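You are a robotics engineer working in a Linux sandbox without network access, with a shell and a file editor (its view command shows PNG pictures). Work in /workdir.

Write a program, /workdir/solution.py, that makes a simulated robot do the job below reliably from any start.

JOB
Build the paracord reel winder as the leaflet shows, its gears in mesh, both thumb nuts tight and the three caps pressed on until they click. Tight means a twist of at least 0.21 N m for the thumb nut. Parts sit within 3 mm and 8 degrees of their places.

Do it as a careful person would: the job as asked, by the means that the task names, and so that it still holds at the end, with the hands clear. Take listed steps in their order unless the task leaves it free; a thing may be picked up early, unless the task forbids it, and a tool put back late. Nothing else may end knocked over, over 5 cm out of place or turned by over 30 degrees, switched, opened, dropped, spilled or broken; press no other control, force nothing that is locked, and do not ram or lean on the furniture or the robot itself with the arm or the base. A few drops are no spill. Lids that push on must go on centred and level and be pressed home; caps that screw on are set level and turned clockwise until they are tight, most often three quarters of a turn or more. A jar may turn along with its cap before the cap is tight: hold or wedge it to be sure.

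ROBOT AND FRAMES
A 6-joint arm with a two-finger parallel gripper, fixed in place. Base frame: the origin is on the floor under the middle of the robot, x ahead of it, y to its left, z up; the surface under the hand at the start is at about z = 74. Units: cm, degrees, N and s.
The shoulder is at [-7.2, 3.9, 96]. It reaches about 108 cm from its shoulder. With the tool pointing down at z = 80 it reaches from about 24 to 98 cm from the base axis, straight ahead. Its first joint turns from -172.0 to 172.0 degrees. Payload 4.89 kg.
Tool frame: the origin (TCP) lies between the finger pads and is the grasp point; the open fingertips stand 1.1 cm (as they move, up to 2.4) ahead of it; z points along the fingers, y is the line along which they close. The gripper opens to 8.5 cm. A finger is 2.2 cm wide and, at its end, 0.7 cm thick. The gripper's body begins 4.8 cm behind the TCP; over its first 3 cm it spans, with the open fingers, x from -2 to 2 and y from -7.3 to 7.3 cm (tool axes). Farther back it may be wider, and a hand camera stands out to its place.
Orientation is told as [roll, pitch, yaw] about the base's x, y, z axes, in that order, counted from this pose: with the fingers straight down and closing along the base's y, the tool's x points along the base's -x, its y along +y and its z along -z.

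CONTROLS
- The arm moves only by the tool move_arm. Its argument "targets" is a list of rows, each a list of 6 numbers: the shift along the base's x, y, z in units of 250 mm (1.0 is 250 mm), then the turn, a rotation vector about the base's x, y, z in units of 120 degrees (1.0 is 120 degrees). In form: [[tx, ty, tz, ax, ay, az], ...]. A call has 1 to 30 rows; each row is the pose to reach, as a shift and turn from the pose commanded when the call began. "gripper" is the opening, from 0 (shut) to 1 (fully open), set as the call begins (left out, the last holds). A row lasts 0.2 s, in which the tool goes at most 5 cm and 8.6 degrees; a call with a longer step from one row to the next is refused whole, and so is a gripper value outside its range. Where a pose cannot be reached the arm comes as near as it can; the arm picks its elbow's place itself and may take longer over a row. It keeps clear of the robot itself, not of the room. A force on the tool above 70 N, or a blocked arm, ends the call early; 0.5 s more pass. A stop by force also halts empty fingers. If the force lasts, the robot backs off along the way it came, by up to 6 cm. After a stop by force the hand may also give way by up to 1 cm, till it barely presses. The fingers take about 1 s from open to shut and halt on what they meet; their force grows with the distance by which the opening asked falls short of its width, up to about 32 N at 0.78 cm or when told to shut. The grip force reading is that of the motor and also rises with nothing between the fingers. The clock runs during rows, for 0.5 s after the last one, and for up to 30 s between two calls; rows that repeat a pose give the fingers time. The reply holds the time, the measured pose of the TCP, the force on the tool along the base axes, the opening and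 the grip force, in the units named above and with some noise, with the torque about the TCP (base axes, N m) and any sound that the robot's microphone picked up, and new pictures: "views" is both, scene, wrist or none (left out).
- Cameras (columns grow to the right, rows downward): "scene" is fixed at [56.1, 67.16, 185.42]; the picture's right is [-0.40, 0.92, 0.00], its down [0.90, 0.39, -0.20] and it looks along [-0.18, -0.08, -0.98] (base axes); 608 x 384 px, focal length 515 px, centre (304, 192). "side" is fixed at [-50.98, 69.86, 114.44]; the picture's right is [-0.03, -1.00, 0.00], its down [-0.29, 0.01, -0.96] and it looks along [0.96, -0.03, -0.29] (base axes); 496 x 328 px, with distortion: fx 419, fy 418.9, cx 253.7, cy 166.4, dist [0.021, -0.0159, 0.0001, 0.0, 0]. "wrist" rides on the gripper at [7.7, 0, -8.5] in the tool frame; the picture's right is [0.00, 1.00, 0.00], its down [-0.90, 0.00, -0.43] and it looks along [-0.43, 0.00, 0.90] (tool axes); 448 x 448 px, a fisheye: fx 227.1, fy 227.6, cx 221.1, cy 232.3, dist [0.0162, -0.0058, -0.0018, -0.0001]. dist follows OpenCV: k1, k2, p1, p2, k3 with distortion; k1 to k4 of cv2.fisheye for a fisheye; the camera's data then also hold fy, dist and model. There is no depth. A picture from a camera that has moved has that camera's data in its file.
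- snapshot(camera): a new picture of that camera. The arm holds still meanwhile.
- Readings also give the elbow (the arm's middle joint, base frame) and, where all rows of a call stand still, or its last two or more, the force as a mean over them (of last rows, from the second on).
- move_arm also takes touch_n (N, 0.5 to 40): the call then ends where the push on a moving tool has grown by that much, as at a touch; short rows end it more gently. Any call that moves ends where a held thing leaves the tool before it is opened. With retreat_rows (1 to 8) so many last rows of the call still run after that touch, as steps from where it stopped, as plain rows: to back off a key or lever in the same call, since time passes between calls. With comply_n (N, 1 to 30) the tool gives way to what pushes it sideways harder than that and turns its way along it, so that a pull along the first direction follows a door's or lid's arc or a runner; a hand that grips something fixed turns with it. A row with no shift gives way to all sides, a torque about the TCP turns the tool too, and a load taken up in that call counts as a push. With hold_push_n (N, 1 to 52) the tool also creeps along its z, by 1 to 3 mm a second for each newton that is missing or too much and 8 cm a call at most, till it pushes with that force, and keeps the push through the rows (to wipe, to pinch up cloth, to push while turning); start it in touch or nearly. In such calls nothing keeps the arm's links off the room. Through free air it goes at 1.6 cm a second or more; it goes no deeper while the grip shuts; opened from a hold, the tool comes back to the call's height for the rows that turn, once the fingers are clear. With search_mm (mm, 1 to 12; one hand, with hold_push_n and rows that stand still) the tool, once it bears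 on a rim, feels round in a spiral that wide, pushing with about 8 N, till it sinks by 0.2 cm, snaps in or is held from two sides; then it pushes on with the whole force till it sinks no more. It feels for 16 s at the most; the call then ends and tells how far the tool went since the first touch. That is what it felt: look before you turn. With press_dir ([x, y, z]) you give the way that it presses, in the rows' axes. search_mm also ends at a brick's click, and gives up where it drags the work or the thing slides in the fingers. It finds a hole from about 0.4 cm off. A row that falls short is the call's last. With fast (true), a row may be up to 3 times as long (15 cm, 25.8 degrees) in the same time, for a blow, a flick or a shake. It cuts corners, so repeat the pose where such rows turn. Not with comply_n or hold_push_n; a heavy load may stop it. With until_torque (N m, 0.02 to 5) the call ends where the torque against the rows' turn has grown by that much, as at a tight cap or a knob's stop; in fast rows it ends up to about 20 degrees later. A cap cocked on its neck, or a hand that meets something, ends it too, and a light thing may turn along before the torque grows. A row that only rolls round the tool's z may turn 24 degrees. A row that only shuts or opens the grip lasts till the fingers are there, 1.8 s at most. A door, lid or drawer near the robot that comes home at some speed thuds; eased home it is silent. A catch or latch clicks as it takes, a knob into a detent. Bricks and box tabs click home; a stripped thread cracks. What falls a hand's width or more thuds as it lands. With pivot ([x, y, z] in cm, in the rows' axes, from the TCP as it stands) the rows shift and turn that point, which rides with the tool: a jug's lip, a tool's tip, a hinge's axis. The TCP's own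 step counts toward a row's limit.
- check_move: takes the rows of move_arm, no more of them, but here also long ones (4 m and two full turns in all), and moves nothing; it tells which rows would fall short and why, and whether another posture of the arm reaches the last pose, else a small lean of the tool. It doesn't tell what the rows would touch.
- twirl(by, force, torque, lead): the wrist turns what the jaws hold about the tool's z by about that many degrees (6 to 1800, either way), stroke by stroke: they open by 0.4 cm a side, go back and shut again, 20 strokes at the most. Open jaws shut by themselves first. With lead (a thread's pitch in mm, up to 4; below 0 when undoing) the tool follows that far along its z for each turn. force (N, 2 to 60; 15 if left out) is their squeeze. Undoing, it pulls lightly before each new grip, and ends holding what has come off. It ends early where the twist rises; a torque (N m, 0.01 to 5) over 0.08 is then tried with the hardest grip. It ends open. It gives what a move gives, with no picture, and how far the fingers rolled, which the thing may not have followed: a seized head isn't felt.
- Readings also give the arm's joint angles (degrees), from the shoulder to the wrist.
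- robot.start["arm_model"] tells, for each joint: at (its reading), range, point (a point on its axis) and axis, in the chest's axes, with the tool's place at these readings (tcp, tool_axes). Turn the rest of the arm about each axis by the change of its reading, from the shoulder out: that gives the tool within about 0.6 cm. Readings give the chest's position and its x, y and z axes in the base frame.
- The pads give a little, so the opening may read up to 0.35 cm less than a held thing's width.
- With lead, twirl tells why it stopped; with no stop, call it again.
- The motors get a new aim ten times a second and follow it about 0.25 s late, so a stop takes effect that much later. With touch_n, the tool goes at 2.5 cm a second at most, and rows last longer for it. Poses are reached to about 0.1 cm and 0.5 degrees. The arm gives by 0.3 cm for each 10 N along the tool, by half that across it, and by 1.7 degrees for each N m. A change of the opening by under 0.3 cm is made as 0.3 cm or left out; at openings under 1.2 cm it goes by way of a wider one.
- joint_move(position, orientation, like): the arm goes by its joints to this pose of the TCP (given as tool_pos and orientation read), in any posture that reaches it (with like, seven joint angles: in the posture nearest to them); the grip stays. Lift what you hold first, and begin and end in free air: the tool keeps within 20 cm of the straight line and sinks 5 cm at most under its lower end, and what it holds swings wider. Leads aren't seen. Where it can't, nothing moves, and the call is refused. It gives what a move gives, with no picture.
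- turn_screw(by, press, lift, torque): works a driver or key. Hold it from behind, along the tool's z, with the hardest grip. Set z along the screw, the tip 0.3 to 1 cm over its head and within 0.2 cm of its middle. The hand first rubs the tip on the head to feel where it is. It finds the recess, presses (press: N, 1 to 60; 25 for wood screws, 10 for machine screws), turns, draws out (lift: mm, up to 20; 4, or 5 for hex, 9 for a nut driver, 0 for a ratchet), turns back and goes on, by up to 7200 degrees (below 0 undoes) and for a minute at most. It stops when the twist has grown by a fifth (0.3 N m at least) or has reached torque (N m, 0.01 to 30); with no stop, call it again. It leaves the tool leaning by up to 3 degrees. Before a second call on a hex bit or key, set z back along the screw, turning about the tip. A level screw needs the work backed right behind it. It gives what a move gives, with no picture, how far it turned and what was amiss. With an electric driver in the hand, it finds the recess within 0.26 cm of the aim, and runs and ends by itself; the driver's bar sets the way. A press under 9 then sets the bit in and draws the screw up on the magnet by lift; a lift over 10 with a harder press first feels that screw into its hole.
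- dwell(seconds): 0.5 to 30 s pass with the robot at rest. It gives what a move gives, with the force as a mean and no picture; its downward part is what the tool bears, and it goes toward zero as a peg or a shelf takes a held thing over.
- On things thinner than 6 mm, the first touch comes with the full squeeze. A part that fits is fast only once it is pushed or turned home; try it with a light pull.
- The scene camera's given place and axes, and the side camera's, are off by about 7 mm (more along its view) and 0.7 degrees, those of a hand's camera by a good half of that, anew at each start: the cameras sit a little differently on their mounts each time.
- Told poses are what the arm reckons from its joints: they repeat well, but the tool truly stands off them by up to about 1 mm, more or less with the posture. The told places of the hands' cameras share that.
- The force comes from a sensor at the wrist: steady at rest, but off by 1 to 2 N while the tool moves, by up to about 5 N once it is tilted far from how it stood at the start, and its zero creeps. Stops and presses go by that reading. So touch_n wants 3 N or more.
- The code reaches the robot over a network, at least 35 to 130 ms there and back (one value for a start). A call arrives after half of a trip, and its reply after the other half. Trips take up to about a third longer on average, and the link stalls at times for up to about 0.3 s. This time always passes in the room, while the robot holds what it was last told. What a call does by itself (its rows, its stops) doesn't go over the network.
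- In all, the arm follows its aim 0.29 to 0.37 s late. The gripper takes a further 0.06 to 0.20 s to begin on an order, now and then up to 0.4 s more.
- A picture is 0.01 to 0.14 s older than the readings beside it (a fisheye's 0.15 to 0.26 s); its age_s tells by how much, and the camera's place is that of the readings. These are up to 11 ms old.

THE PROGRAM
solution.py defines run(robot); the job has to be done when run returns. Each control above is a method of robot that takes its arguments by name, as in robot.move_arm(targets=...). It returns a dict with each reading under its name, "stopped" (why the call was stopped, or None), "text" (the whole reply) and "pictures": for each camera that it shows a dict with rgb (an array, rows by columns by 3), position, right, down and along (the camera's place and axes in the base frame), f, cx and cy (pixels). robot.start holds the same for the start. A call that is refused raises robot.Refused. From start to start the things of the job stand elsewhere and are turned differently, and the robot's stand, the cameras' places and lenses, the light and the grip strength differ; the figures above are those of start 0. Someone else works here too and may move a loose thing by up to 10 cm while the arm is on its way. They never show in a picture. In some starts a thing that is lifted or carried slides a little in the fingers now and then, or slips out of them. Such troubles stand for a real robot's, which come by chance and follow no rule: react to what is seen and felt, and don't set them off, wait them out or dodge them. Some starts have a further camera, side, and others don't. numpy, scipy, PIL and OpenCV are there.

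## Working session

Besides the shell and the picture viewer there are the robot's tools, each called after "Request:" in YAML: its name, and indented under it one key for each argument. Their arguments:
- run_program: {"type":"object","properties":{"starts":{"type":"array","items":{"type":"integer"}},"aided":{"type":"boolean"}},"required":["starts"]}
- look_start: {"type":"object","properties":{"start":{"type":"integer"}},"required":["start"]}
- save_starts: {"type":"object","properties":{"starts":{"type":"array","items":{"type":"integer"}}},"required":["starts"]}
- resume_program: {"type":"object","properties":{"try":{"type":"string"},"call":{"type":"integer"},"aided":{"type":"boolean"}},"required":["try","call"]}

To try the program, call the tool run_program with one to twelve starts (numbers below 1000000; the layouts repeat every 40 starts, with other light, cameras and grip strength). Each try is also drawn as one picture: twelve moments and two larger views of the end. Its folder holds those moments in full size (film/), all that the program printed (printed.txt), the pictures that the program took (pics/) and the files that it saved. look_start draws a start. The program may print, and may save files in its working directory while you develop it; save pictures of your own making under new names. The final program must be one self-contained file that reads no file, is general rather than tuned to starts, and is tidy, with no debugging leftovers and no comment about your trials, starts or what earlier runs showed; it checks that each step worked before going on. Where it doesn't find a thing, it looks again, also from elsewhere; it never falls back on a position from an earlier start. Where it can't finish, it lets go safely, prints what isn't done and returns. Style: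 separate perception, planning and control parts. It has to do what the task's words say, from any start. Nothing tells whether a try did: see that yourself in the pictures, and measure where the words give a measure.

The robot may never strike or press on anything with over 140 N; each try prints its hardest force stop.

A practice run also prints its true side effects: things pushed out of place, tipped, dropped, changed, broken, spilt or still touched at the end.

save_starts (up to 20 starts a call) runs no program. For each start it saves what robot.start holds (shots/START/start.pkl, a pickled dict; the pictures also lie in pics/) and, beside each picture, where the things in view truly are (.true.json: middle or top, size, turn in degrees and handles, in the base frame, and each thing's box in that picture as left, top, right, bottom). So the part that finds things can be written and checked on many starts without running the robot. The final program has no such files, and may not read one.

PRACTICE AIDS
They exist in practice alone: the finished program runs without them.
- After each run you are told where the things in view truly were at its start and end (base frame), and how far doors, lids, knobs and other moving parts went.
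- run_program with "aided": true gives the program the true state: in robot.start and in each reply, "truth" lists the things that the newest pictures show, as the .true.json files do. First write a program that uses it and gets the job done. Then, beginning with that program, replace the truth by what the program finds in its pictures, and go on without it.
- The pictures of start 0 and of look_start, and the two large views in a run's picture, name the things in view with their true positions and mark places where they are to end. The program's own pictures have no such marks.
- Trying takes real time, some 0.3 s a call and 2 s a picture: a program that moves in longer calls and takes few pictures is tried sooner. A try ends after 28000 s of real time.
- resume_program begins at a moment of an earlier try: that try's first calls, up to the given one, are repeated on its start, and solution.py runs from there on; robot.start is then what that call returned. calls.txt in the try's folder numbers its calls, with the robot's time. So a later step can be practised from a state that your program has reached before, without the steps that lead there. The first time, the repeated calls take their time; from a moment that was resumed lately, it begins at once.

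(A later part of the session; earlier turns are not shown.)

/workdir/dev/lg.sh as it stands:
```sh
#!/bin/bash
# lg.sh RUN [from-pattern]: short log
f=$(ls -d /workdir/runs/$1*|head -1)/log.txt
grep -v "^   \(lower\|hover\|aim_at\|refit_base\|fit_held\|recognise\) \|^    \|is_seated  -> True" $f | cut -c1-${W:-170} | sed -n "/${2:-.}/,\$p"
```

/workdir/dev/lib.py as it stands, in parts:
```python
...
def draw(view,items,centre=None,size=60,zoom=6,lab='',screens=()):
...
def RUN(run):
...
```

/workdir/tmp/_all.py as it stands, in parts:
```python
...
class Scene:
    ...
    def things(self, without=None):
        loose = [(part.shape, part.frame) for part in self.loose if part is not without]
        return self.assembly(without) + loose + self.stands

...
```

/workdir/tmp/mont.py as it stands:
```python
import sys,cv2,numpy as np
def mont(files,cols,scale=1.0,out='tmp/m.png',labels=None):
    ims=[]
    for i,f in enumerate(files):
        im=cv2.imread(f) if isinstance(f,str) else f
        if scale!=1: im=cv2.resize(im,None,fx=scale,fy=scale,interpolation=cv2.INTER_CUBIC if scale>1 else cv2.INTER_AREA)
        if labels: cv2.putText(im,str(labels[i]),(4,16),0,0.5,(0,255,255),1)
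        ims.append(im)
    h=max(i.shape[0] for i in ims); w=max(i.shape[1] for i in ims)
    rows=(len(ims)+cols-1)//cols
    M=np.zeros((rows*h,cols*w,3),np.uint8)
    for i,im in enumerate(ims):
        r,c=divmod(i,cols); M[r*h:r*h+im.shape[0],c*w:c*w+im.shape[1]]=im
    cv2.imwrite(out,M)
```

```bash
cd /workdir && cat src/00_head.py src/10_geometry.py src/15_gripper.py src/20_camera.py src/30_site.py
```

```text
"""Builds the paracord reel winder as its leaflet shows.

Perception finds the table, the leaflet, the base and the loose parts by fitting their edges and
colours to the pictures.  Planning picks grasps and paths that the arm reaches without touching
anything.  Control moves the arm and feels each part home.  The job ties them together.
"""

import contextlib
import copy
import functools
import itertools
import math
from dataclasses import dataclass

import cv2
import numpy as np
from scipy.spatial.transform import Rotation
# ----------------------------------------------------------------------------------------------
# Geometry helpers.  Lengths are in cm, angles in degrees, poses are 4x4 matrices.
# ----------------------------------------------------------------------------------------------

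UP = np.array([0.0, 0.0, 1.0])
TOOL_DOWN = np.diag([-1.0, 1.0, -1.0])


def rotation(vector):
    return Rotation.from_rotvec(vector, degrees=True).as_matrix()


def rotation_vector(matrix):
    return Rotation.from_matrix(matrix).as_rotvec(degrees=True)


def pose(position=(0, 0, 0), axes=None):
    result = np.eye(4)
    result[:3, 3] = position
    if axes is not None:
        result[:3, :3] = axes
    return result


def upright(x, y, z, yaw=0.0):
    return pose((x, y, z), rotation((0, 0, yaw)))


def tool_axes(yaw, lean=0.0):
    """Fingers down, pointing `lean` degrees towards the heading `yaw`; the camera is behind."""
    return rotation((0, 0, yaw)) @ rotation((0, -lean, 0)) @ TOOL_DOWN


def inverse(frame):
    return pose(-frame[:3, 3] @ frame[:3, :3], frame[:3, :3].T)


def carry(frame, points):
    return np.asarray(points, float) @ frame[:3, :3].T + frame[:3, 3]


def shifted(frame, shift):
    return pose(frame[:3, 3] + shift, frame[:3, :3])


def turned(frame, vector, about=None):
    about = frame[:3, 3] if about is None else np.asarray(about, float)
    turn = rotation(vector)
    return pose(about + turn @ (frame[:3, 3] - about), turn @ frame[:3, :3])


def slide(frame, values, about=None):
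    """The frame moved over the table by (x, y, yaw)."""
    return shifted(turned(frame, (0.0, 0.0, values[2]), about), (values[0], values[1], 0.0))


def yaw_of(frame):
    """Heading of a frame, read from its y axis (which a lean of the tool leaves level)."""
    return math.degrees(math.atan2(-frame[0, 1], frame[1, 1]))


def lean_of(tool):
    """The lean of a tool pose, as tool_axes counts it."""
    return math.degrees(math.atan2(tool[:3, 2] @ heading(yaw_of(tool)), -tool[2, 2]))


def tilt_of(frame):
    """How far a frame's z axis is from pointing up."""
    return math.degrees(math.acos(np.clip(frame[2, 2], -1.0, 1.0)))


def heading(yaw):
    return np.array([math.cos(math.radians(yaw)), math.sin(math.radians(yaw)), 0.0])


def bearing(vector):
    return math.degrees(math.atan2(vector[1], vector[0]))


def wrap(angle, period=360.0):
    return (angle + period / 2) % period - period / 2


def gap(a, b):
    """Distance between two points, seen from above."""
    return math.hypot(a[0] - b[0], a[1] - b[1])
# ----------------------------------------------------------------------------------------------
# The robot
# ----------------------------------------------------------------------------------------------

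FULL_OPENING = 8.5
FINGER_HALF_WIDTH = 1.1
FISHEYE_RADIUS = 236
CAMERA_IN_TOOL = np.array([7.7, 0.0, -8.5])
SHOULDER = np.array([6.0, 0.0, 96.0])
UPPER_ARM, FOREARM, WRIST_ASIDE, WRIST_LINK, TOOL_LENGTH = 42.5, 39.2, 13.4, 10.0, 24.2


def finger_reach(opening):
    """How far the fingertips stand ahead of the TCP at this opening."""
    return -3.3 + math.sqrt(5.715 ** 2 - (opening / 2 - 0.6) ** 2)


def gripper_blocks(opening):
    """What the gripper hides from its camera, as blocks (low corner, high corner) in the tool frame."""
    tip, half = finger_reach(opening), opening / 2
    blocks = [((-2.0, -4.5, -7.8), (2.0, 4.5, -4.8)), ((-3.8, -4.5, -14.0), (3.8, 4.5, -7.8))]
    for inner, outer, width, back, front in ((half, half + 0.8, FINGER_HALF_WIDTH, tip - 3.8, tip),
                                             (half + 0.7, half + 1.5, 0.8, tip - 3.8, tip - 1.0),
                                             (half / 2 + 0.45, half / 2 + 5.1, 1.9, -9.0, tip - 3.9)):
        blocks.append(((-width, inner, back), (width, outer, front)))
        blocks.append(((-width, -outer, back), (width, -inner, front)))
    return [(np.array(low), np.array(high)) for low, high in blocks]


def box_skin(low, high, spacing):
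    """Points all over the surface of a box."""
    ticks = [np.linspace(a, b, 2 + int((b - a) / spacing)) for a, b in zip(low, high)]
    block = np.stack(np.meshgrid(*ticks), -1).reshape(-1, 3)
    return block[np.any((block == low) | (block == high), 1)]


@functools.cache
def gripper_points(opening):
    """Points all over the hand, with its camera and connector, in the tool frame."""
    tip, half = finger_reach(opening), opening / 2
    swing = 0.58 - math.asin((half - 0.6) / 5.715)
    knuckle, heel = (3.06 + 3.17 * math.cos(swing), -8.35 + 3.17 * math.sin(swing)), (half + 2.55, tip - 5.1)
    finger = [box_skin((-FINGER_HALF_WIDTH, half, tip - 3.8), (FINGER_HALF_WIDTH, half + 0.75, tip), 0.4),
              box_skin((-0.8, half + 0.75, tip - 4.0), (0.8, half + 1.45, tip - 1.1), 0.5)]
    for start, end, width in (((half + 1.0, tip - 4.2), heel, 1.1), (heel, knuckle, 1.4), (knuckle, (3.06, -8.35), 1.0),
                              ((half + 0.75, tip - 4.45), (1.32, -7.75), 1.95)):
        way = np.subtract(end, start)
        bar = box_skin((-width, -0.55, -0.55), (width, np.linalg.norm(way) + 0.55, 0.55), 0.7)
        finger.append(carry(pose((0, *start), rotation((bearing(way), 0, 0))), bar))
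    finger = np.vstack(finger)
    boxes = (((-2.0, -4.0, -7.8), (2.0, 4.0, -4.8)), ((-3.8, -4.2, -14.0), (3.8, 4.2, -7.8)),
             ((3.5, -2.2, -13.0), (10.5, 2.2, -7.2)), ((-6.3, -3.0, -13.0), (-3.5, 3.0, -7.7)))
    return np.vstack([finger, finger * (1, -1, 1)] + [box_skin(low, high, 0.85) for low, high in boxes])
# ----------------------------------------------------------------------------------------------
# Perception: cameras and the fitting of edge models to pictures
# ----------------------------------------------------------------------------------------------


def sample(image, pixels):
    """Bilinear look-up of an image at an array of (column, row) places."""
    flat = np.asarray(pixels, np.float32).reshape(-1, 2)
    padded = np.zeros((-(-len(flat) // 1024) * 1024, 2), np.float32)
    padded[:len(flat)] = flat
    values = cv2.remap(image, padded.reshape(-1, 1024, 2), None, cv2.INTER_LINEAR,
                       borderMode=cv2.BORDER_REPLICATE)
    return values.reshape(len(padded), -1)[:len(flat)].reshape(pixels.shape[:-1] + image.shape[2:])


class View:
    """One picture with its camera; for the hand camera also the tool's pose and opening.

    Colours are kept as log(red / green), log(green / blue) and log(brightness).
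    """

    def __init__(self, picture, tool=None, opening=0.0, mount=np.zeros(6)):
        self.rgb = np.ascontiguousarray(picture["rgb"])
        self.tone = 100.0 * (self.rgb.astype(np.float32) / 255.0 + 0.02) ** 0.7
        red, green, blue = cv2.split(cv2.GaussianBlur(self.rgb.astype(np.float32), (0, 0), 0.8) + 4.0)
        self.colour = np.log(cv2.merge([red / green, green / blue, (red + green + blue) / 3]))
        left, _, right = np.linalg.svd([picture["right"], picture["down"], picture["along"]])
        self.told = pose(picture["position"], (left @ right).T)
        self.focal = np.array([picture["f"], picture.get("fy", picture["f"])])
        self.centre = np.array([picture["cx"], picture["cy"]])
        self.fisheye = picture.get("model") == "fisheye"
        self.dist = np.array(picture.get("dist", np.zeros(5)), float)
        self.tool, self.opening = tool, opening
        self.slopes, self.wood = {}, None
        self.heed = np.ones(self.rgb.shape[:2], np.float32)
        self.remount(mount)

    def remount(self, mount):
        """Corrects the told place by a shift and a turn in the camera's own axes."""
        self.frame = self.told @ pose(mount[:3], rotation(mount[3:]))

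    @property
    def eye(self):
        return self.frame[:3, 3]

    def _stretch(self, square):
        """The lens' radial scale at this squared angle (fisheye) or squared radius."""
        k = self.dist if self.fisheye else (*self.dist[:2], self.dist[4], 0.0)
        return 1 + square * (k[0] + square * (k[1] + square * (k[2] + square * k[3])))

    def project(self, points):
        local = (points - self.eye) @ self.frame[:3, :3]
        radius = np.maximum(np.hypot(local[..., 0], local[..., 1]), 1e-9)
        if self.fisheye:
            off_axis = np.arctan2(radius, local[..., 2])
            stretch = self._stretch(np.minimum(off_axis, 1.3) ** 2)
        else:
            off_axis = radius / np.maximum(local[..., 2], 1e-3)
            stretch = self._stretch(np.minimum(off_axis, 1.0) ** 2)
        return local[..., :2] * (off_axis * stretch / radius)[..., None] * self.focal + self.centre

    def rays(self, pixels):
        flat = (np.asarray(pixels, float) - self.centre) / self.focal
        seen = np.maximum(np.hypot(flat[..., 0], flat[..., 1]), 1e-9)
        off_axis = seen
        for _ in range(5):
            off_axis = seen / self._stretch(off_axis ** 2)
        angle = off_axis if self.fisheye else np.arctan(off_axis)
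        local = np.concatenate([flat * (np.sin(angle) / seen)[..., None], np.cos(angle)[..., None]], -1)
        return local @ self.frame[:3, :3].T

    def on_level(self, pixels, z):
        rays = self.rays(pixels)
        return self.eye + rays * ((z - self.eye[2]) / np.minimum(rays[..., 2], -1e-3))[..., None]

    def shows(self, points, screens=()):
        """Which points lie in the picture, neither behind the gripper nor behind a (shape, pose)."""
        pixels = self.project(points)
        inside = np.all((pixels > 4) & (pixels < np.array(self.rgb.shape[1::-1]) - 5), -1)
        if self.tool is not None:
            inside &= np.linalg.norm(pixels - self.centre, axis=-1) < FISHEYE_RADIUS - 4
            gripper = Shape()
            gripper.blocks = gripper_blocks(self.opening)
            screens = [(gripper, self.tool), *screens]
        for screen, place in screens:
            back = inverse(place)
            inside[inside] = ~screen.hides(carry(back, self.eye), carry(back, points[inside]), 0.1)
        return inside

    def ignoring(self, points):
        """A copy of this view in which the edges at these points count for nothing."""
        view = copy.copy(self)
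        view.slopes, view.heed = {}, self.heed.copy()
        for pixel in np.round(self.project(points)).astype(int).tolist():
            cv2.circle(view.heed, pixel, 3, 0, -1)
        return view

    def edge_strength(self, pixels, normals, blur=0.7):
        """How sharply the colour changes across the given normals, from 0 to 1."""
        if blur not in self.slopes:
            smooth = cv2.GaussianBlur(self.tone, (0, 0), blur)
            self.slopes[blur] = [self.heed[..., None] * cv2.Sobel(smooth, cv2.CV_32F, *order, scale=1 / 8)
                                 for order in ((1, 0), (0, 1))]
        by_column, by_row = (sample(slope, pixels) for slope in self.slopes[blur])
        nx, ny = normals[..., :1].astype(np.float32), normals[..., 1:].astype(np.float32)
        across = np.linalg.norm(by_column * nx + by_row * ny, axis=-1)
        along = np.linalg.norm(by_row * nx - by_column * ny, axis=-1)
        strength = np.maximum(across - along, 0.0)
        return strength / (strength + 2.5)

    def nearest_edges(self, pixels, normals, reach):
        """Offset (px) along each normal to the best edge within reach, and how clear that edge is, from 0 to 1."""
        steps = np.arange(-reach - 1.0, reach + 1.01, 0.5)
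        tangents = normals[:, ::-1] * (1, -1)
        line = pixels[:, None] + steps[:, None] * normals[:, None]
        profile = sum(sample(self.tone, line + side * tangents[:, None]) for side in (-0.7, 0, 0.7)) / 3
        slope = np.linalg.norm(profile[:, 3:] - profile[:, :-3], axis=-1) / 1.5
        places = (steps[3:] + steps[:-3]) / 2
        before, here, after = slope[:, :-2], slope[:, 1:-1], slope[:, 2:]
        peaks = (here >= before) & (here > after)
        merit = peaks * np.sqrt(here) * np.exp(-(places[1:-1] / reach) ** 2)
        pick = np.arange(len(pixels)), merit.argmax(1)
        bend = np.minimum(before[pick] - 2 * here[pick] + after[pick], -1e-6)
        offset = places[1:-1][pick[1]] + np.clip(0.25 * (before[pick] - after[pick]) / bend, -0.25, 0.25)
        return offset, np.clip((here[pick] - 0.8) / 3.0, 0.0, 1.0) * peaks[pick] * sample(self.heed, pixels)


def behind_block(eye, points, low, high):
    """Which points are hidden from the eye by an axis-parallel block."""
    enter, leave = 0.0, 1.0
    for axis in range(3):
        way = points[..., axis] - eye[axis] + 1e-9
        first, second = (low[axis] - eye[axis]) / way, (high[axis] - eye[axis]) / way
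        enter, leave = np.maximum(enter, np.minimum(first, second)), np.minimum(leave, np.maximum(first, second))
    return enter < leave


def behind_drum(eye, points, x, y, radius, bottom, top):
    """Which points are hidden from the eye by an upright cylinder."""
    way, start = points - eye, eye[:2] - (x, y)
    a = np.maximum(way[..., 0] ** 2 + way[..., 1] ** 2, 1e-12)
    b = way[..., :2] @ start
    root = b * b - a * (start @ start - radius ** 2)
    half = np.sqrt(np.maximum(root, 0.0))
    rise = np.where(np.abs(way[..., 2]) < 1e-9, 1e-9, way[..., 2])
    first, second = (bottom - eye[2]) / rise, (top - eye[2]) / rise
    enter = np.maximum(np.maximum((-b - half) / a, np.minimum(first, second)), 0.0)
    leave = np.minimum(np.minimum((-b + half) / a, np.maximum(first, second)), 1.0)
    return (root > 0) & (enter < leave)


class Shape:
    """The edges of a thing and the solids that hide them, with z = 0 at its foot."""

    def __init__(self, spacing=0.12):
        self.spacing = spacing
        self.edges = np.zeros((0, 7))    # point, tangent, weight
        self.drums, self.blocks = [], []
        self.clear = []                  # blocks that take up room but hide nothing

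    def __add__(self, other):
        both = Shape(self.spacing)
        both.edges = np.vstack([self.edges, other.edges])
        both.drums, both.blocks, both.clear = self.drums + other.drums, self.blocks + other.blocks, self.clear + other.clear
        return both

    def add(self, points, tangents, weight):
        self.edges = np.vstack([self.edges, np.column_stack([points, tangents, np.full(len(points), weight)])])
        return self

    def ring(self, radius, z, x=0.0, y=0.0, weight=1.0):
        count = max(12, int(2 * math.pi * radius / self.spacing))
        angle = np.arange(count) * 2 * math.pi / count
        cos, sin, zero = np.cos(angle), np.sin(angle), np.zeros(count)
        return self.add(np.c_[x + radius * cos, y + radius * sin, zero + z], np.c_[-sin, cos, zero], weight)

    def line(self, start, end, weight=1.0):
        way = np.subtract(end, start)
        length = np.linalg.norm(way)
        count = max(1, int(length / self.spacing))
        points = start + (np.arange(count)[:, None] + 1) / (count + 1) * way
        return self.add(points, np.tile(way / length, (count, 1)), weight)

    def frame(self, x0, x1, y0, y1, z, weight=1.0):
        corners = [(x0, y0, z), (x1, y0, z), (x1, y1, z), (x0, y1, z)]
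        for index in range(4):
            self.line(corners[index - 1], corners[index], weight)
        return self

    def drum(self, radius, bottom, top, x=0.0, y=0.0, weight=1.0):
        """A solid upright cylinder; its two sides count as edges with this weight."""
        self.drums.append((x, y, radius, bottom, top, weight))
        return self

    def block(self, x0, x1, y0, y1, bottom, top):
        self.blocks.append((np.array([x0, y0, bottom]), np.array([x1, y1, top])))
        return self

    def posts(self, x, y, bottom, top, weight=1.0):
        """The four upright edges of a block round the z axis."""
        for corner in itertools.product((-x, x), (-y, y)):
            self.line((*corner, bottom), (*corner, top), weight)
        return self

    def solids(self):
        """The corners of each solid."""
        circle = np.array([heading(angle) for angle in range(0, 360, 20)])
        drums = [np.vstack([circle * radius + (x, y, z) for z in (bottom, top)])
                 for x, y, radius, bottom, top, _ in self.drums]
        return drums + [np.array(list(itertools.product(*zip(low, high)))) for low, high in self.blocks + self.clear]

    def hides(self, eye, points, grow):
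        hidden = np.zeros(points.shape[:-1], bool)
        for x, y, radius, bottom, top, _ in self.drums:
            hidden |= behind_drum(eye, points, x, y, radius + grow, bottom - grow, top + grow)
        for low, high in self.blocks:
            hidden |= behind_block(eye, points, low - grow, high + grow)
        return hidden

    def contains(self, points, grow):
        inside = [(np.hypot(*(points[:, :2] - (x, y)).T) < radius + grow) & (points[:, 2] > bottom - grow) & (points[:, 2] < top + grow)
                  for x, y, radius, bottom, top, _ in self.drums]
        inside += [np.all((points > low - grow) & (points < high + grow), 1) for low, high in self.blocks + self.clear]
        return np.any(inside, 0)

    def lies_over(self, frame, points, grow):
        """Which points lie in or under the thing in this pose."""
        back = inverse(frame)
        sky, points = 1e5 * back[:3, 2], carry(back, points)
        under = [behind_block(sky, points, low - grow, high + grow) for low, high in self.clear]
        return np.any([self.hides(sky, points, grow), *under], 0)

    def visible(self, eye):
        """The edges seen from this point of the thing's own frame."""
        sides = Shape(self.spacing)
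        for x, y, radius, bottom, top, weight in self.drums:
            distance = gap(eye, (x, y))
            if weight and distance > radius + 0.25 * max(eye[2] - top, bottom - eye[2], 0.0):
                for sign in (-1, 1):
                    angle = bearing(eye[:2] - (x, y)) + sign * math.degrees(math.acos(radius / distance))
                    foot = np.array([x, y, bottom]) + radius * heading(angle)
                    sides.line(foot, foot + (top - bottom) * UP, weight)
        edges = np.vstack([self.edges, sides.edges])
        return edges[~self.hides(eye, edges[:, :3], -0.02)]


def edges_in_view(shape, frame, view, screens=()):
    """The shape's edges that this view shows; screens are (shape, pose) pairs that may hide them."""
    edges = shape.visible(carry(inverse(frame), view.eye))
    return edges[view.shows(carry(frame, edges[:, :3]), screens)]


def outline(edges, frame, view):
    """Pixels and unit normals of these edges in the view."""
    pixels = view.project(carry(frame, edges[:, :3]))
    along = view.project(carry(frame, edges[:, :3] + 0.01 * edges[:, 3:6])) - pixels
    along /= np.maximum(np.linalg.norm(along, axis=1, keepdims=True), 1e-9)
    return pixels, along[:, ::-1] * (1, -1)


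def align(shape, views, place, spread, reaches=(3, 2, 1.5, 1.5), screens=()):
    """Draws a shape onto the edges in the views.

    place(values, view) gives the shape's pose (and may move the view's camera); the values start
    at zero and are expected within `spread`.  Returns them with the share of edges that were found.
    """
    spread = np.asarray(spread, float)
    values, support = np.zeros(len(spread)), 0.0
    for reach in reaches:
        rows, misses, weights, total = [], [], [], 0.0
        for view in views:
            frame = place(values, view)
            edges = edges_in_view(shape, frame, view, screens)
            if len(edges) < 6:
                continue
            pixels, normals = outline(edges, frame, view)
            offset, clearness = view.nearest_edges(pixels, normals, reach)
            moved = [view.project(carry(place(values + step, view), edges[:, :3]))
                     for step in 1e-3 * np.eye(len(values))]
            rows.append(np.einsum("kij,ij->ik", np.array(moved) - pixels, normals) * 1e3)
            misses.append(offset)
            weights.append(edges[:, 6] * clearness)
            total += edges[:, 6].sum()
        if not rows:
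            return values, 0.0
        rows, misses, weights = np.vstack(rows), np.concatenate(misses), np.concatenate(weights)
        step = np.zeros(len(values))
        for scale in (1.0, 0.6, 0.35, 0.3):
            trust = weights / (1 + ((misses - rows @ step) / (scale * reach)) ** 2)
            step = np.linalg.solve(rows.T @ (rows * trust[:, None]) + np.diag(1 / spread ** 2),
                                   rows.T @ (misses * trust) - values / spread ** 2)
        values = values + step
        support = float(weights[np.abs(misses - rows @ step) < 0.8].sum() / total)
    return values, support
# ----------------------------------------------------------------------------------------------
# Perception: the table and the leaflet
# ----------------------------------------------------------------------------------------------

TABLE_HEIGHT, TABLE_SIZE = 74.0, np.array([91.6, 57.5])
LEAFLET_WIDTH, LEAFLET_LENGTH, LEAFLET_LEAN = 42.3, 30.2, 28.0


def grid(xs, ys, z=0.0):
    """Points of a level grid, rows along y and columns along x."""
    x, y = np.meshgrid(xs, ys)
    return np.stack([x, y, np.full(x.shape, z)], -1)


def colours_at(views, points, screens=()):
    """The colour of each point in each view, NaN where the view does not show it."""
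    colours = np.array([sample(view.colour, view.project(points)) for view in views])
    for colour, view in zip(colours, views):
        colour[~view.shows(points, screens=screens)] = np.nan
    return colours


def mean_seen(values, axis=0):
    """Mean of the values that are not NaN; NaN where there are none."""
    count = np.isfinite(values).sum(axis)
    return np.where(count > 0, np.nansum(values, axis) / np.maximum(count, 1), np.nan)


@dataclass
class Table:
    """The top's middle, with x along it and y away from the robot, and half its length and depth."""
    frame: np.ndarray
    half: np.ndarray

    @property
    def z(self):
        return self.frame[2, 3]

    @property
    def radius(self):
        return np.linalg.norm(self.half)

    def nearest(self, point):
        """The point of the top, well inside its outline, that is nearest to this one."""
        return carry(self.frame, (*np.clip(carry(inverse(self.frame), point)[:2], 4.0 - self.half, self.half - 4.0), 0.0))

    def inset(self, points):
        """How far inside the top's outline these points lie."""
        return (self.half - np.abs(carry(inverse(self.frame), points)[..., :2])).min(-1)

    def cells(self, step, rim=0.0):
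        return carry(self.frame, grid(*(np.arange(rim - half, half - rim, step) for half in self.half)))


def best_rectangle(image, corner, step, half, band):
    """The pose and score of the rectangle along whose sides a level map falls off the most.

    The map's rows run along y and its columns along x, from `corner` in steps of `step`.
    """
    size = len(image)
    middle = np.array(image.shape[::-1]) / 2 - 0.5
    span, reach = np.round(2 * half / step).astype(int), np.round(half / step).astype(int)
    shift, best = max(1, round(band / step)), (0.0, None)
    turn_step = min(3.0, math.degrees(band / half[0]))
    for yaw in np.arange(-90.0, 90.0, turn_step):
        level = cv2.warpAffine(image, cv2.getRotationMatrix2D(tuple(middle), yaw, 1.0), (size, size), borderValue=np.nan)
        score = np.zeros_like(level)
        for axis, length, distance in ((1, span[1], reach[0]), (0, span[0], reach[1])):
            fall = np.clip(np.nan_to_num(np.roll(level, shift, axis) - np.roll(level, -shift, axis)), -0.25, 0.25)
            fall = cv2.blur(fall, (1, length) if axis else (length, 1), borderType=cv2.BORDER_CONSTANT)
            score += (np.roll(fall, -distance, axis) - np.roll(fall, distance, axis)) * length / (2 * span.sum())
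        _, top, _, place = cv2.minMaxLoc(score)
        if top > best[0]:
            centre = corner + step * (np.r_[middle, 0] + rotation((0, 0, yaw)) @ np.r_[place - middle, 0])
            best = top, upright(*centre, yaw)
    return best


def find_table(views, centre):
    """The wooden top near this point: a rectangle that is redder than the room round it."""
    points = grid(*(np.arange(-100.0, 100.0) + c for c in centre[:2]), TABLE_HEIGHT)
    redness = mean_seen(colours_at(views, points))[..., 0].astype(np.float32)
    score, frame = best_rectangle(np.clip(redness, 0.05, 0.6), points[0, 0], 1.0, TABLE_SIZE / 2, 2.0)
    if score < 0.04:
        return None
    if frame[:2, 1] @ frame[:2, 3] < 0:
        frame = turned(frame, (0, 0, 180))
    return refine_table(Table(frame, TABLE_SIZE / 2), views)


def refine_table(table, views):
    """Moves each side of the table to where the redness falls off most steeply."""
    across, best = np.arange(-3.5, 3.6, 0.25), None
    for turn in np.arange(-2.0, 2.1, 0.5):
        frame, sides, total = table.frame @ upright(0, 0, 0, turn), [], 0.0
        for side in range(4):
            distance, length = table.half[side % 2], table.half[1 - side % 2] - 4
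            band = carry(frame @ upright(0, 0, 0, 90 * side), grid(distance + across, np.arange(-length, length, 2.0)))
            redness = np.clip(mean_seen(colours_at(views, band)[..., 0]), -0.1, 0.6)
            fall = np.nansum(np.clip(redness[:, :-4] - redness[:, 4:], -0.2, 0.2), 0)
            sides.append(distance + (across[2:-2][fall.argmax()] if fall.max() > 0.5 else 0.0))
            total += fall.max()
        if best is None or total > best[0]:
            best = total, frame, np.reshape(sides, (2, 2))
    _, frame, (high, low) = best
    return Table(frame @ upright(*(high - low) / 2, 0), (high + low) / 2)


def leaflet_sheet(foot):
    """The frame of the leaflet's face from that of its lower edge: y runs up the sheet."""
    return foot @ pose(axes=rotation((90 - LEAFLET_LEAN, 0, 0)))


@functools.cache
def leaflet_shape():
    half = LEAFLET_WIDTH / 2
    return Shape(0.5).frame(-half, half, 0, LEAFLET_LENGTH, 0).block(-half, half, 0, LEAFLET_LENGTH, -0.3, 0)


def find_leaflet(views, table):
    """The lower edge of the leaflet: a bright sheet that leans back, with wood round it."""
    half = LEAFLET_WIDTH / 2
    rim = [((x, 0), (0, -1)) for x in np.arange(1 - half, half, 2.0)]
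    rim += [((side * half, y), (side, 0)) for side in (-1, 1) for y in np.arange(1.0, 26.0, 2.0)]
    place, outward = np.array(rim).transpose(1, 0, 2)
    place, outward = np.c_[place, np.zeros(len(rim))], np.c_[outward, np.zeros(len(rim))]
    best = (0.0, None)
    for turn in (-8, -4, 0, 4, 8):
        axes = table.frame @ upright(0, 0, 0, turn)
        feet = carry(axes, grid(np.arange(half - table.half[0], table.half[0] - half), np.arange(-12, table.half[1] - 8)))
        feet = feet.reshape(-1, 1, 3)
        inner, outer = (colours_at(views, feet + (place + side * outward) @ leaflet_sheet(axes)[:3, :3].T)
                        for side in (-0.8, 0.8))
        step = np.minimum(outer[..., 0] - inner[..., 0], 0.3) + 0.3 * np.minimum(inner[..., 2] - outer[..., 2], 0.8)
        score = np.nansum(mean_seen(step), -1) / len(rim)
        if score.max() > best[0]:
            best = score.max(), pose(feet[score.argmax(), 0], axes[:3, :3])
    return best[1] if best[0] > 0.15 else None


def refine_leaflet(foot, views):
    values, _ = align(leaflet_shape(), views, lambda values, _: leaflet_sheet(slide(foot, values)), (1, 1, 3),
                      reaches=(8, 6, 4, 3, 2, 1.5))
    return slide(foot, values)
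```

```bash
cd /workdir && for s in 12 7 11; do echo "=== $s"; dev/lg.sh 027_start$s | tail -52 | head -30; done; ls runs/027_start12 runs/027_start12/film; cat dev/lib.py
```

```text
=== 12
   INJECT reel [-10.61  -2.34  10.11]
  ! hover drop #669
   get_free  -> None t1732 #672 F0.5 w7.24  
   find_fallen  -> (50.92,reel[ 23.89 -66.41  74.04]/63.0)  
   find_fallen  -> (250.38,reel[ 23.86 -66.48  74.04]/60.6)  
   search (reel[ 16.7  -59.48  84.15]/17.2,reel@3.0) -> reel[ 23.86 -66.48  74.04]/60.6 t1759 #682 F0.0 w8.50  
   plan_move  -> (reel[ 23.86 -66.48  74.04]/60.6,G[c0.0 lean0 yaw-69 o8.2],R[c0.0 [ 26.94 -50.23  79.8 ]/32.2],True)  
   take  -> None t1776 #688 F-0.7 w6.12  foot[ -8.34 -12.09   1.97] 
   sink (5.60,10.00) -> True t1792 #693 F7.1 w6.12  foot[ 2.98 -0.02  5.8 ] 
   complete (reel@3.0) -> None t1796 #696 F0.2 w7.16  (50s)
   plan_move  -> (crank[  3.38 -45.41  74.04]/151.5,G[c0.0 lean0 yaw162 o5.1],R[c0.7 [ 18.3  -55.84  79.8 ]/122.8],True)  
  ! take the fingers met something beside the crank #701
   plan_move  -> (crank[  3.39 -45.4   74.04]/150.2,G[c0.0 lean0 yaw160 o5.1],R[c0.7 [ 18.3  -55.84  79.8 ]/122.8],True)  
  ! take the fingers met something beside the crank #706
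   plan_move  -> (crank[  3.4  -45.41  74.04]/150.1,G[c0.0 lean0 yaw160 o5.1],R[c0.7 [ 18.3  -55.84  79.8 ]/122.8],True)  
  ! take the fingers met something beside the crank #711
   plan_move  -> (crank[  3.4  -45.39  74.04]/150.1,G[c0.0 lean0 yaw160 o5.1],R[c0.7 [ 18.3  -55.84  79.8 ]/122.8],True)  
  ! take the fingers met something beside the crank #716
   plan_move  -> (crank[  3.39 -45.38  74.04]/150.0,G[c0.0 lean0 yaw160 o5.1],R[c0.7 [ 18.3  -55.84  79.8 ]/122.8],True)  
  ! take the fingers met something beside the crank #721
   plan_move  -> (crank[  3.38 -45.39  74.04]/150.1,G[c0.0 lean0 yaw160 o5.1],R[c0.7 [ 18.3  -55.84  79.8 ]/122.8],True)  
  ! take the fingers met something beside the crank #726
   plan_move  -> (crank[  3.38 -45.38  74.04]/150.0,G[c0.0 lean0 yaw160 o5.1],R[c0.7 [ 18.3  -55.84  79.8 ]/122.8],True)  
  ! take the fingers met something beside the crank #731
   plan_move  -> (crank[  3.38 -45.38  74.04]/150.1,G[c0.0 lean0 yaw-180 o5.1],R[c0.7 [ 18.3  -55.84  79.8 ]/122.8],True)  
  ! take the fingers met something beside the crank #736
   plan_move  -> (crank[  3.4  -45.41  74.04]/151.8,G[c0.0 lean0 yaw162 o5.1],R[c0.7 [ 18.3  -55.84  79.8 ]/122.8],True)  
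  ! take the fingers met something beside the crank #741
   plan_move  -> (crank[  3.38 -45.4   74.04]/150.5,G[c0.0 lean0 yaw-179 o5.1],R[c0.7 [ 18.3  -55.84  79.8 ]/122.8],True)  
  ! take the fingers met something beside the crank #746
=== 7
   find_fallen  -> (2.61,bush[46.01 51.28 76.01]/0.0)  
   find_fallen  -> (4.94,bush[46.79 50.01 74.9 ]/60.3/t90)  
   search (bush[51.43 65.5  84.35]/-0.7,bush@3.0) -> bush[51.52 65.6  75.39]/-50.9 t510 #204 F0.0 w8.48  (26s)
   complete (bush@3.0) -> None t510 #204 F0.0 w8.48  (103s)
   plan_move  -> (small gear[ 9.5  83.15 74.01]/14.5,G[c0.0 lean0 yaw15 o4.1],R[c0.7 [51.43 65.51 76.29]/39.1],True)  
   take  -> None t527 #210 F-0.4 w2.08  foot[-37.04 -21.25   1.98] 
   INJECT small gear [ 2.98 -0.01 12.71]
  ! hover drop #213
   get_free  -> None t541 #216 F-0.3 w3.08  
   find_on_pin  -> (126.53,small gear[51.57 65.58 76.29]/30.6)  
   find_fallen  -> (1.95,small gear[67.6  65.09 76.26]/-136.2/t109)  
   find_fallen  -> (3.07,small gear[68.23 64.92 76.26]/-133.5/t109)  
   search (small gear[51.43 65.49 86.72]/39.2,small gear@3.0) -> small gear[51.57 65.58 76.29]/30.6 t593 #235 F0.0 w8.50  (44s)
   complete (small gear@3.0) -> None t593 #235 F0.0 w8.50  (56s)
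   plan_move  -> (middle gear[23.   85.7  74.01]/2.5,G[c0.0 lean0 yaw92 o4.1],R[c0.7 [48.56 69.04 76.29]/-0.9],True)  
   take  -> None t610 #241 F-0.5 w2.08  foot[-30.65  -9.28   1.97] 
   INJECT middle gear [-19.7   -5.83   5.5 ]
  ! hover drop #244
   get_free  -> None t621 #247 F-0.2 w3.08  
   find_fallen  -> (78.02,middle gear[32.55 79.4  74.01]/7.1)  
   find_fallen  -> (313.59,middle gear[32.54 79.36 74.01]/7.1)  
   search (middle gear[32.59 79.43 79.5 ]/0.8,middle gear@-1.6) -> middle gear[32.54 79.36 74.01]/7.1 t652 #258 F0.0 w8.48  (24s)
   plan_move  -> (middle gear[32.54 79.36 74.01]/7.1,G[c0.0 lean0 yaw147 o4.1],R[c0.7 [48.56 69.04 76.29]/-0.9],True)  
   take  -> None t668 #264 F-0.5 w2.08  foot[-19.73  -5.95   2.05] 
   sink (5.09,10.00) -> True t681 #268 F4.5 w2.08  foot[-1.61 -0.01  2.31] 
   complete (middle gear@-1.6) -> None t686 #271 F0.8 w3.08  (51s)
   plan_move  -> (large gear[18.86 97.14 74.01]/85.4,G[c2.5 lean-20 yaw-65 o4.1],R[c0.8 [45.03 73.65 76.29]/129.0],True)  
   take  -> None t706 #278 F-0.8 w2.08  foot[-41.94  -5.59   1.98] 
   INJECT large gear [-41.95  -5.56   5.43]
  ! hover drop #281
=== 11
   plan_move  -> (bush[35.   54.94 74.06]/0.0,G[c0.0 lean0 yaw20 o3.8],R[c2.1 [48.94 52.33 78.11]/4.7],True)  
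   take  -> None t317 #127 F-0.6 w1.80  foot[-8.66 -8.01  2.02] 
   INJECT bush [-8.66 -8.    2.01]
  ! hover drop #130
   get_free  -> None t326 #133 F-0.6 w2.81  
   find_fallen  -> (20.84,bush[35.08 54.85 74.03]/0.0)  
   find_fallen  -> (82.41,bush[35.08 54.86 74.03]/0.0)  
   search (bush[35.06 54.98 76.04]/0.0,bush@3.0) -> bush[35.08 54.86 74.03]/0.0 t355 #144 F0.0 w8.50  
   plan_move  -> (bush[35.08 54.86 74.03]/0.0,G[c0.0 lean0 yaw20 o3.8],R[c2.1 [48.94 52.33 78.11]/4.7],True)  
   take  -> None t372 #150 F-0.9 w1.80  foot[-8.52 -8.03  2.06] 
   sink (7.25,10.00) -> True t388 #155 F0.6 w1.80  foot[2.94 0.03 3.96] 
   complete (bush@3.0) -> None t392 #157 F-0.1 w2.77  (55s)
   plan_move  -> (small gear[22.51 62.72 74.03]/15.9,G[c0.0 lean0 yaw16 o4.1],R[c0.7 [48.89 52.31 76.31]/44.6],True)  
   take  -> None t406 #163 F-0.8 w2.09  foot[-22.84 -11.46   2.06] 
   INJECT small gear [-22.83 -11.47   2.04]
  ! hover drop #166
   sink (3.05,5.00,0.30) -> False t420 #170 F0.7 w1.40 S foot[-36.43 -11.31   2.05] 
   set_down  -> None t424 #172 F0.1 w3.02  
   get_free  -> None t424 #172 F0.1 w3.02  
   find_fallen  -> (37.79,small gear[13.17 72.43 74.03]/0.6)  
   find_fallen  -> (161.49,small gear[13.18 72.45 74.03]/0.6)  
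   search (small gear[13.18 72.45 76.08]/0.8,small gear@3.0) -> small gear[13.18 72.45 74.03]/0.6 t448 #182 F0.0 w8.50  
   plan_move  -> (small gear[13.18 72.45 74.03]/0.6,G[c0.0 lean0 yaw11 o4.1],R[c0.8 [48.89 52.31 76.31]/44.6],True)  
   take  -> None t469 #189 F-0.1 w2.09  foot[-36.41 -11.34   1.99] 
   sink (9.06,10.00) -> True t490 #194 F3.2 w2.09  foot[3.01 0.02 2.31] 
   complete (small gear@3.0) -> None t495 #197 F-0.4 w3.10  (58s)
   plan_move  -> (middle gear[27.55 87.36 74.03]/12.4,G[c0.0 lean0 yaw102 o4.1],R[c0.7 [45.7  55.54 76.31]/4.6],True)  
   take  -> None t510 #203 F-0.8 w2.09  foot[-37.02   9.5    2.04] 
   INJECT middle gear [-37.     9.52   5.53]
  ! hover drop #206
runs/027_start12:
calls.txt
film
film.png
log.txt
pics
printed.txt
rec.pkl
solution.py

runs/027_start12/film:
00_0s.png
01_56s.png
02_119s.png
03_201s.png
04_323s.png
05_496s.png
06_692s.png
07_904s.png
08_1118s.png
09_1378s.png
10_1697s.png
11_1993s.png
import glob,json,pickle,sys,os
sys.path.insert(0,'/workdir/tmp')
from mont import mont
_src=''.join(open(f).read()+'\n\n' for f in sorted(glob.glob('/workdir/src/*.py')))
open('/workdir/tmp/_all.py','w').write(_src)
exec(compile(_src,'/workdir/tmp/_all.py','exec'))
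np.set_printoptions(precision=3,suppress=True,linewidth=160)
CAM_IN_TOOL=pose([7.687,0,-8.4],np.array([[0,1,0],[-0.9028,0,-0.4301],[-0.4301,0,0.9028]]).T)
def V(png,mount=np.zeros(6),opening=8.5):
    p=json.load(open(png[:-4]+'.json')); p['rgb']=cv2.imread(png)[...,::-1]
    v=View(p,None,opening,mount)
    if 'wrist' in png: v.tool=v.told@inverse(CAM_IN_TOOL)
    return v
def draw(view,items,centre=None,size=60,zoom=6,lab='',screens=()):
    c=view.project(np.array(centre,float)) if centre is not None else view.centre
    x0,y0=c[0]-size,c[1]-size
    M=np.array([[zoom,0,-x0*zoom],[0,zoom,-y0*zoom]])
    im=cv2.warpAffine(np.ascontiguousarray(view.rgb[...,::-1]),M,(int(2*size*zoom),)*2,flags=cv2.INTER_CUBIC)
    im=(255*(im/255.)**0.7).astype(np.uint8)
    for shape,fr in items:
        e=edges_in_view(shape,fr,view,screens)
        if len(e)==0: continue
        for p in view.project(carry(fr,e[:,:3])):
            cv2.circle(im,(int((p[0]-x0)*zoom*4),int((p[1]-y0)*zoom*4)),4,(0,255,0),-1,cv2.LINE_AA,2)
    cv2.putText(im,lab,(4,14),0,0.45,(0,255,255))
    return im
def REC(run):
    "-> scene view, truth dict list, [(tag, View)]"
    sc,tr,rec=pickle.load(open(f'/workdir/runs/{run}/rec.pkl','rb'))
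    T={}
    for l in [tr]+[r[4] or [] for r in rec]:
        for t in l: T[(t['name'],tuple(t['centre']))]=t
    return View(sc),list(T.values()),[(r[0],View(r[1],r[2],r[3])) for r in rec]
def SITE(run):
    "calibrated survey: table, leaflet, base, views, truth"
    sc,T,vs=REC(run); W=[v for _,v in vs]; f=f'/workdir/runs/{run}/site.pkl'
    if not os.path.exists(f):
        table=find_table([sc],sc.on_level(sc.centre,74)); L=find_leaflet(W[:2],table); scr=[(leaflet_shape(),leaflet_sheet(L))]
        m,B,_=calibrate(W[10:],find_base(W[:10],table,scr))
        for v in W: v.remount(m)
        table=refine_table(table,W[:10]); pickle.dump((table.frame,table.half,L,B,m),open(f,'wb'))
    fr,h,L,B,m=pickle.load(open(f,'rb'))
    for v in W: v.remount(m)
    return Table(fr,h),L,B,W,T
NAMES={'shaft bush':BUSH,'large gear':LARGE_GEAR,'middle gear':MIDDLE_GEAR,'small gear':SMALL_GEAR,'pillar':PILLAR,'bridge plate':PLATE,'crank':CRANK,'winder reel':REEL,'cord guide':GUIDE,'shaft cap':CAP,'thumb nut':NUT,'winder base':BASE}
def true_part(t):
    k=NAMES[t['name']]; fr=upright(*t['centre'][:2],74+k.rest,t['yaw'])
    return Part(k,fr@upright(1.53,0,0) if k is CRANK else fr,True)
KN={k.name:k for k in SEARCH_ORDER}
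def RUN(run):
    "-> list of (record, View, Scene) of a job run"
    out=[]
    for r in pickle.load(open(f'/workdir/runs/{run}/rec.pkl','rb')):
        sc=Scene(Table(*r['table'])); sc.leaflet=r['leaflet']; sc.base=r['base']; sc.loose=[Part(KN[n],f) for n,f in r['loose']]; sc.built={STEPS[i]:f for i,f in r['built']}
        for p in sc.loose: p.stocked=not p.fallen and abs(p.frame[2,3]-74-p.kind.rest)<0.25
        for d,b,f in r.get('rests',()): s=Shape(); s.drums=d; s.blocks=b; sc.stands.append((s,f))
        out.append((r,View(r['pic'],r['tool'],r['opening'],r['mount']),sc))
    return out
def TRUTH(run):
    "true parts at the start, from the aided records (first sighting of each)"
    T=[]
    for r in pickle.load(open(f'/workdir/runs/{run}/rec.pkl','rb')):
        if r['caller']!='look_at': break
        for t in r['truth'] or []:
            if t['name'] in NAMES and not any(u['name']==t['name'] and gap(u['centre'],t['centre'])<1 for u in T): T.append(t)
    return [true_part(t) for t in T]
def SURVEY(run):
    "-> calibrated survey views, empty scene, parts found in the run"
    R=RUN(run); n=next(i for i,(r,_,_) in enumerate(R) if r['loose']); W=[v for _,v,_ in R[:n]]
    for v in W: v.remount(R[n][0]['mount'])
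    sc=R[n][2]; found=sc.loose; sc.loose=[]; return W,sc,found
```

```bash
cd /workdir && cat > tmp/v1.py <<'EOF'
import sys; exec(open('/workdir/dev/lib.py').read())
ims=[]
for run,n in (('027_start12',700),('027_start2',None),('027_start6',None),('027_start1',None),('027_start3',None),('027_start7',None)):
    R=RUN(run)
    c=[x for x in R if x[0]['caller']=='aim_at' and (n is None or x[0]['n']<=n)]
    r,v,sc=c[-1]
    im=draw(v,sc.things(),None,150,1.7,run+' #%d'%r['n'])
    ims.append(im)
cv2.imwrite('/workdir/tmp/v1.png',np.vstack([np.hstack(ims[:3]),np.hstack(ims[3:])]))
EOF
OMP_NUM_THREADS=1 python3 tmp/v1.py; for s in 7 11; do echo "=== $s"; dev/lg.sh 027_start$s | tail -26 | head -10; done; for s in 2 6; do echo "=== $s"; dev/lg.sh 027_start$s "INJECT large" | head -12; done
```

```text
=== 7
   plan_move  -> (large gear[18.86 97.14 74.01]/85.4,G[c2.5 lean-20 yaw-65 o4.1],R[c0.8 [45.03 73.65 76.29]/129.0],True)  
   take  -> None t706 #278 F-0.8 w2.08  foot[-41.94  -5.59   1.98] 
   INJECT large gear [-41.95  -5.56   5.43]
  ! hover drop #281
   get_free  -> None t715 #284 F-0.0 w3.08  
  ! search there is no way for the arm #284
  ! search there is no way for the arm #284
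  ! search there is no way for the arm #284
  ! search there is no way for the arm #284
  ! search there is no way for the arm #284
=== 11
   plan_move  -> (middle gear[27.55 87.36 74.03]/12.4,G[c0.0 lean0 yaw102 o4.1],R[c0.7 [45.7  55.54 76.31]/4.6],True)  
   take  -> None t510 #203 F-0.8 w2.09  foot[-37.02   9.5    2.04] 
   INJECT middle gear [-37.     9.52   5.53]
  ! hover drop #206
   get_free  -> None t519 #209 F-0.2 w3.10  
  ! search there is no way for the arm #209
  ! search there is no way for the arm #209
  ! search there is no way for the arm #209
  ! search there is no way for the arm #209
  ! search there is no way for the arm #209
=== 2
   INJECT large gear [-15.94  -4.26   8.69]
  ! hover drop #249
   get_free  -> None t617 #252 F-0.7 w3.08  
   find_fallen  -> (26.00,large gear[28.22 67.36 74.02]/48.1)  
   find_fallen  -> (49.25,large gear[27.61 68.07 74.02]/12.2)  
   search (large gear[29.14 66.02 82.71]/36.4,large gear@-7.4) -> large gear[27.61 68.07 74.02]/12.2 t646 #263 F0.0 w8.48  (29s)
   plan_move  -> (large gear[27.61 68.07 74.02]/12.2,G[c0.0 lean0 yaw152 o4.1],R[c0.7 [38.01 62.4  76.3 ]/41.4],True)  
  ! take the fingers met something beside the large gear #268
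   plan_move  -> (large gear[27.77 67.81 74.02]/11.8,G[c0.0 lean0 yaw12 o4.1],R[c0.7 [38.01 62.4  76.3 ]/41.4],True)  
   find_fallen  -> (19.82,large gear[27.59 68.21 74.02]/120.3)  
   find_fallen  -> (62.87,large gear[27.73 67.57 74.02]/147.0)  
   search (large gear[27.77 67.81 74.02]/11.8,large gear@-7.4) -> large gear[27.73 67.57 74.02]/147.0 t700 #281 F0.0 w8.50  (23s)
=== 6
   INJECT large gear [ 6.16  3.31 12.78]
   heard thud #252
  ! hover drop #253
   get_free  -> None t652 #256 F-0.8 w3.07  
   find_fallen  -> (21.11,large gear[35.32 64.87 74.06]/23.3)  
   find_fallen  -> (47.70,large gear[35.32 64.88 74.06]/23.7)  
   search (large gear[37.59 66.58 86.84]/37.7,large gear@-7.4) -> large gear[35.32 64.88 74.06]/23.7 t684 #267 F0.0 w8.50  (22s)
   plan_move  -> (large gear[35.32 64.88 74.06]/23.7,G[c0.0 lean0 yaw24 o4.1],R[c0.7 [48.29 57.64 76.34]/36.5],True)  
   plan_move  -> (large gear[35.68 65.07 74.06]/23.6,G[c0.0 lean0 yaw24 o4.1],R[c0.7 [48.29 57.64 76.34]/36.5],True)  
  ! take the fingers met something beside the large gear #274
   plan_move  -> (large gear[35.63 65.06 74.06]/23.3,G[c0.0 lean0 yaw23 o4.1],R[c0.7 [48.29 57.64 76.34]/36.5],True)  
  ! take the fingers met something beside the large gear #279
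```

View /workdir/tmp/v1.png

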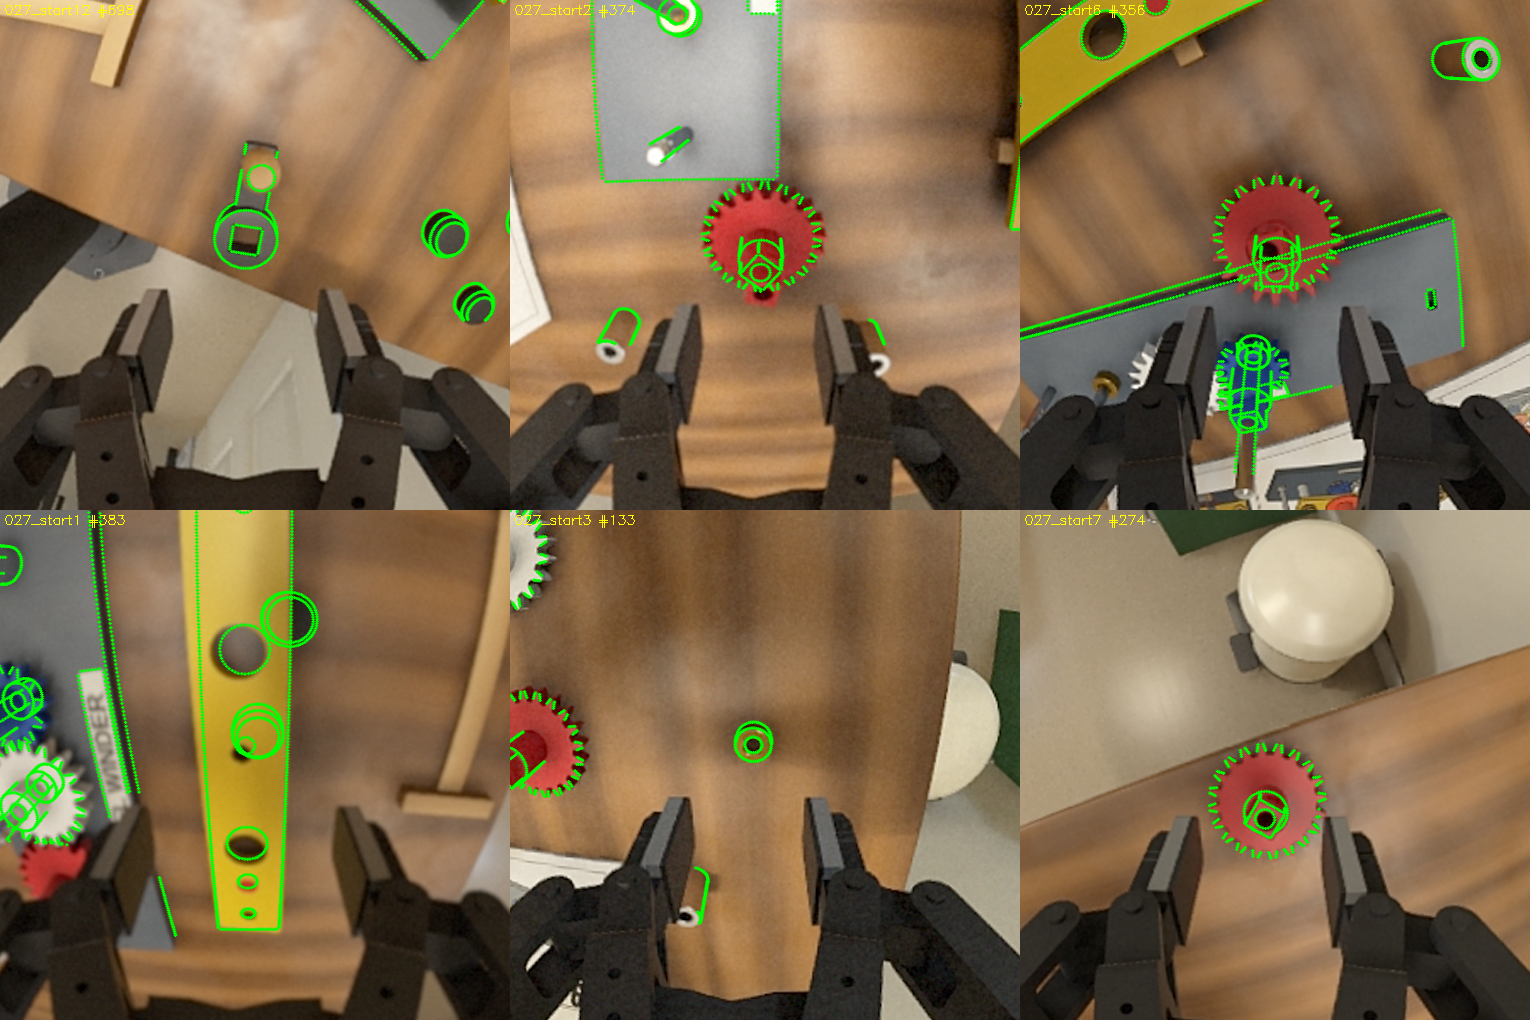

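```bash
cd /workdir && grep -n "#69[5-9]\|#70[0-9]" runs/027_start12/log.txt | cut -c1-220; sed -n 697,704p runs/027_start12/calls.txt | cut -c1-400; tail -5 runs/027_start12/printed.txt | cut -c1-600; ls runs | grep "start12"; for r in $(ls runs | grep "start12"); do grep -n "plan_move  -> (crank" runs/$r/log.txt | head -2; done
```

```text
354:   complete (reel@3.0) -> None t1796 #696 F0.2 w7.16  (50s)
356:   aim_at  -> True t1802 #698 F0.0 w5.07  
357:  ! take the fingers met something beside the crank #701
359:   aim_at  -> True t1811 #703 F0.0 w5.07  
360:  ! take the fingers met something beside the crank #706
362:   aim_at  -> True t1820 #708 F0.0 w5.07  
697 1797.6 s move_arm
698 1801.7 s move_arm
699 1803.0 s move_arm
700 1805.9 s move_arm
701 1808.2 s move_arm
702 1809.5 s move_arm
703 1810.8 s move_arm
704 1812.1 s move_arm
Stopped because the fingers met something beside the crank. Not fitted: crank, cap, cap, cap, cord guide.
grip 41.7 done 12 sim 1993 real 1106 calls 798 ing beside crank#716; fingers met something beside crank#721; fingers met something beside crank#726; fingers met something beside crank#731; fingers met something beside crank#736; fingers met something beside crank#741; fingers met something beside crank#746; fingers met something beside crank#751; fingers met something beside crank#756; fingers met something beside crank#761; fingers met something beside crank#766; fingers met something beside crank#771; fingers met something beside crank#776; fingers met something beside crank#781; fingers met
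015_start12
027_start12
355:   plan_move  -> (crank[  3.38 -45.41  74.04]/151.5,G[c0.0 lean0 yaw162 o5.1],R[c0.7 [ 18.3  -55.84  79.8 ]/122.8],True)  
358:   plan_move  -> (crank[  3.39 -45.4   74.04]/150.2,G[c0.0 lean0 yaw160 o5.1],R[c0.7 [ 18.3  -55.84  79.8 ]/122.8],True)  grep: runs/015_start12/log.txt: No such file or directory
```

```bash
cd /workdir && cat > solution.py <<'EOF'
import numpy as np
def run(robot):
    s=robot.start
    print(s['tool_pos'],s['orientation'],s['force'],s['joint angles'] if 'joint angles' in s else s.keys())
    r=robot.move_arm(targets=[[0,0,-0.02,0,0,0],[0,0,-0.04,0,0,0],[0,0,-0.04,0,0,0],[0,0,-0.04,0,0,0]],touch_n=10,views='both')
    print(r['text'])
    r=robot.dwell(seconds=1); print(r['text'][:300])
EOF
```

```text
(no output)
```

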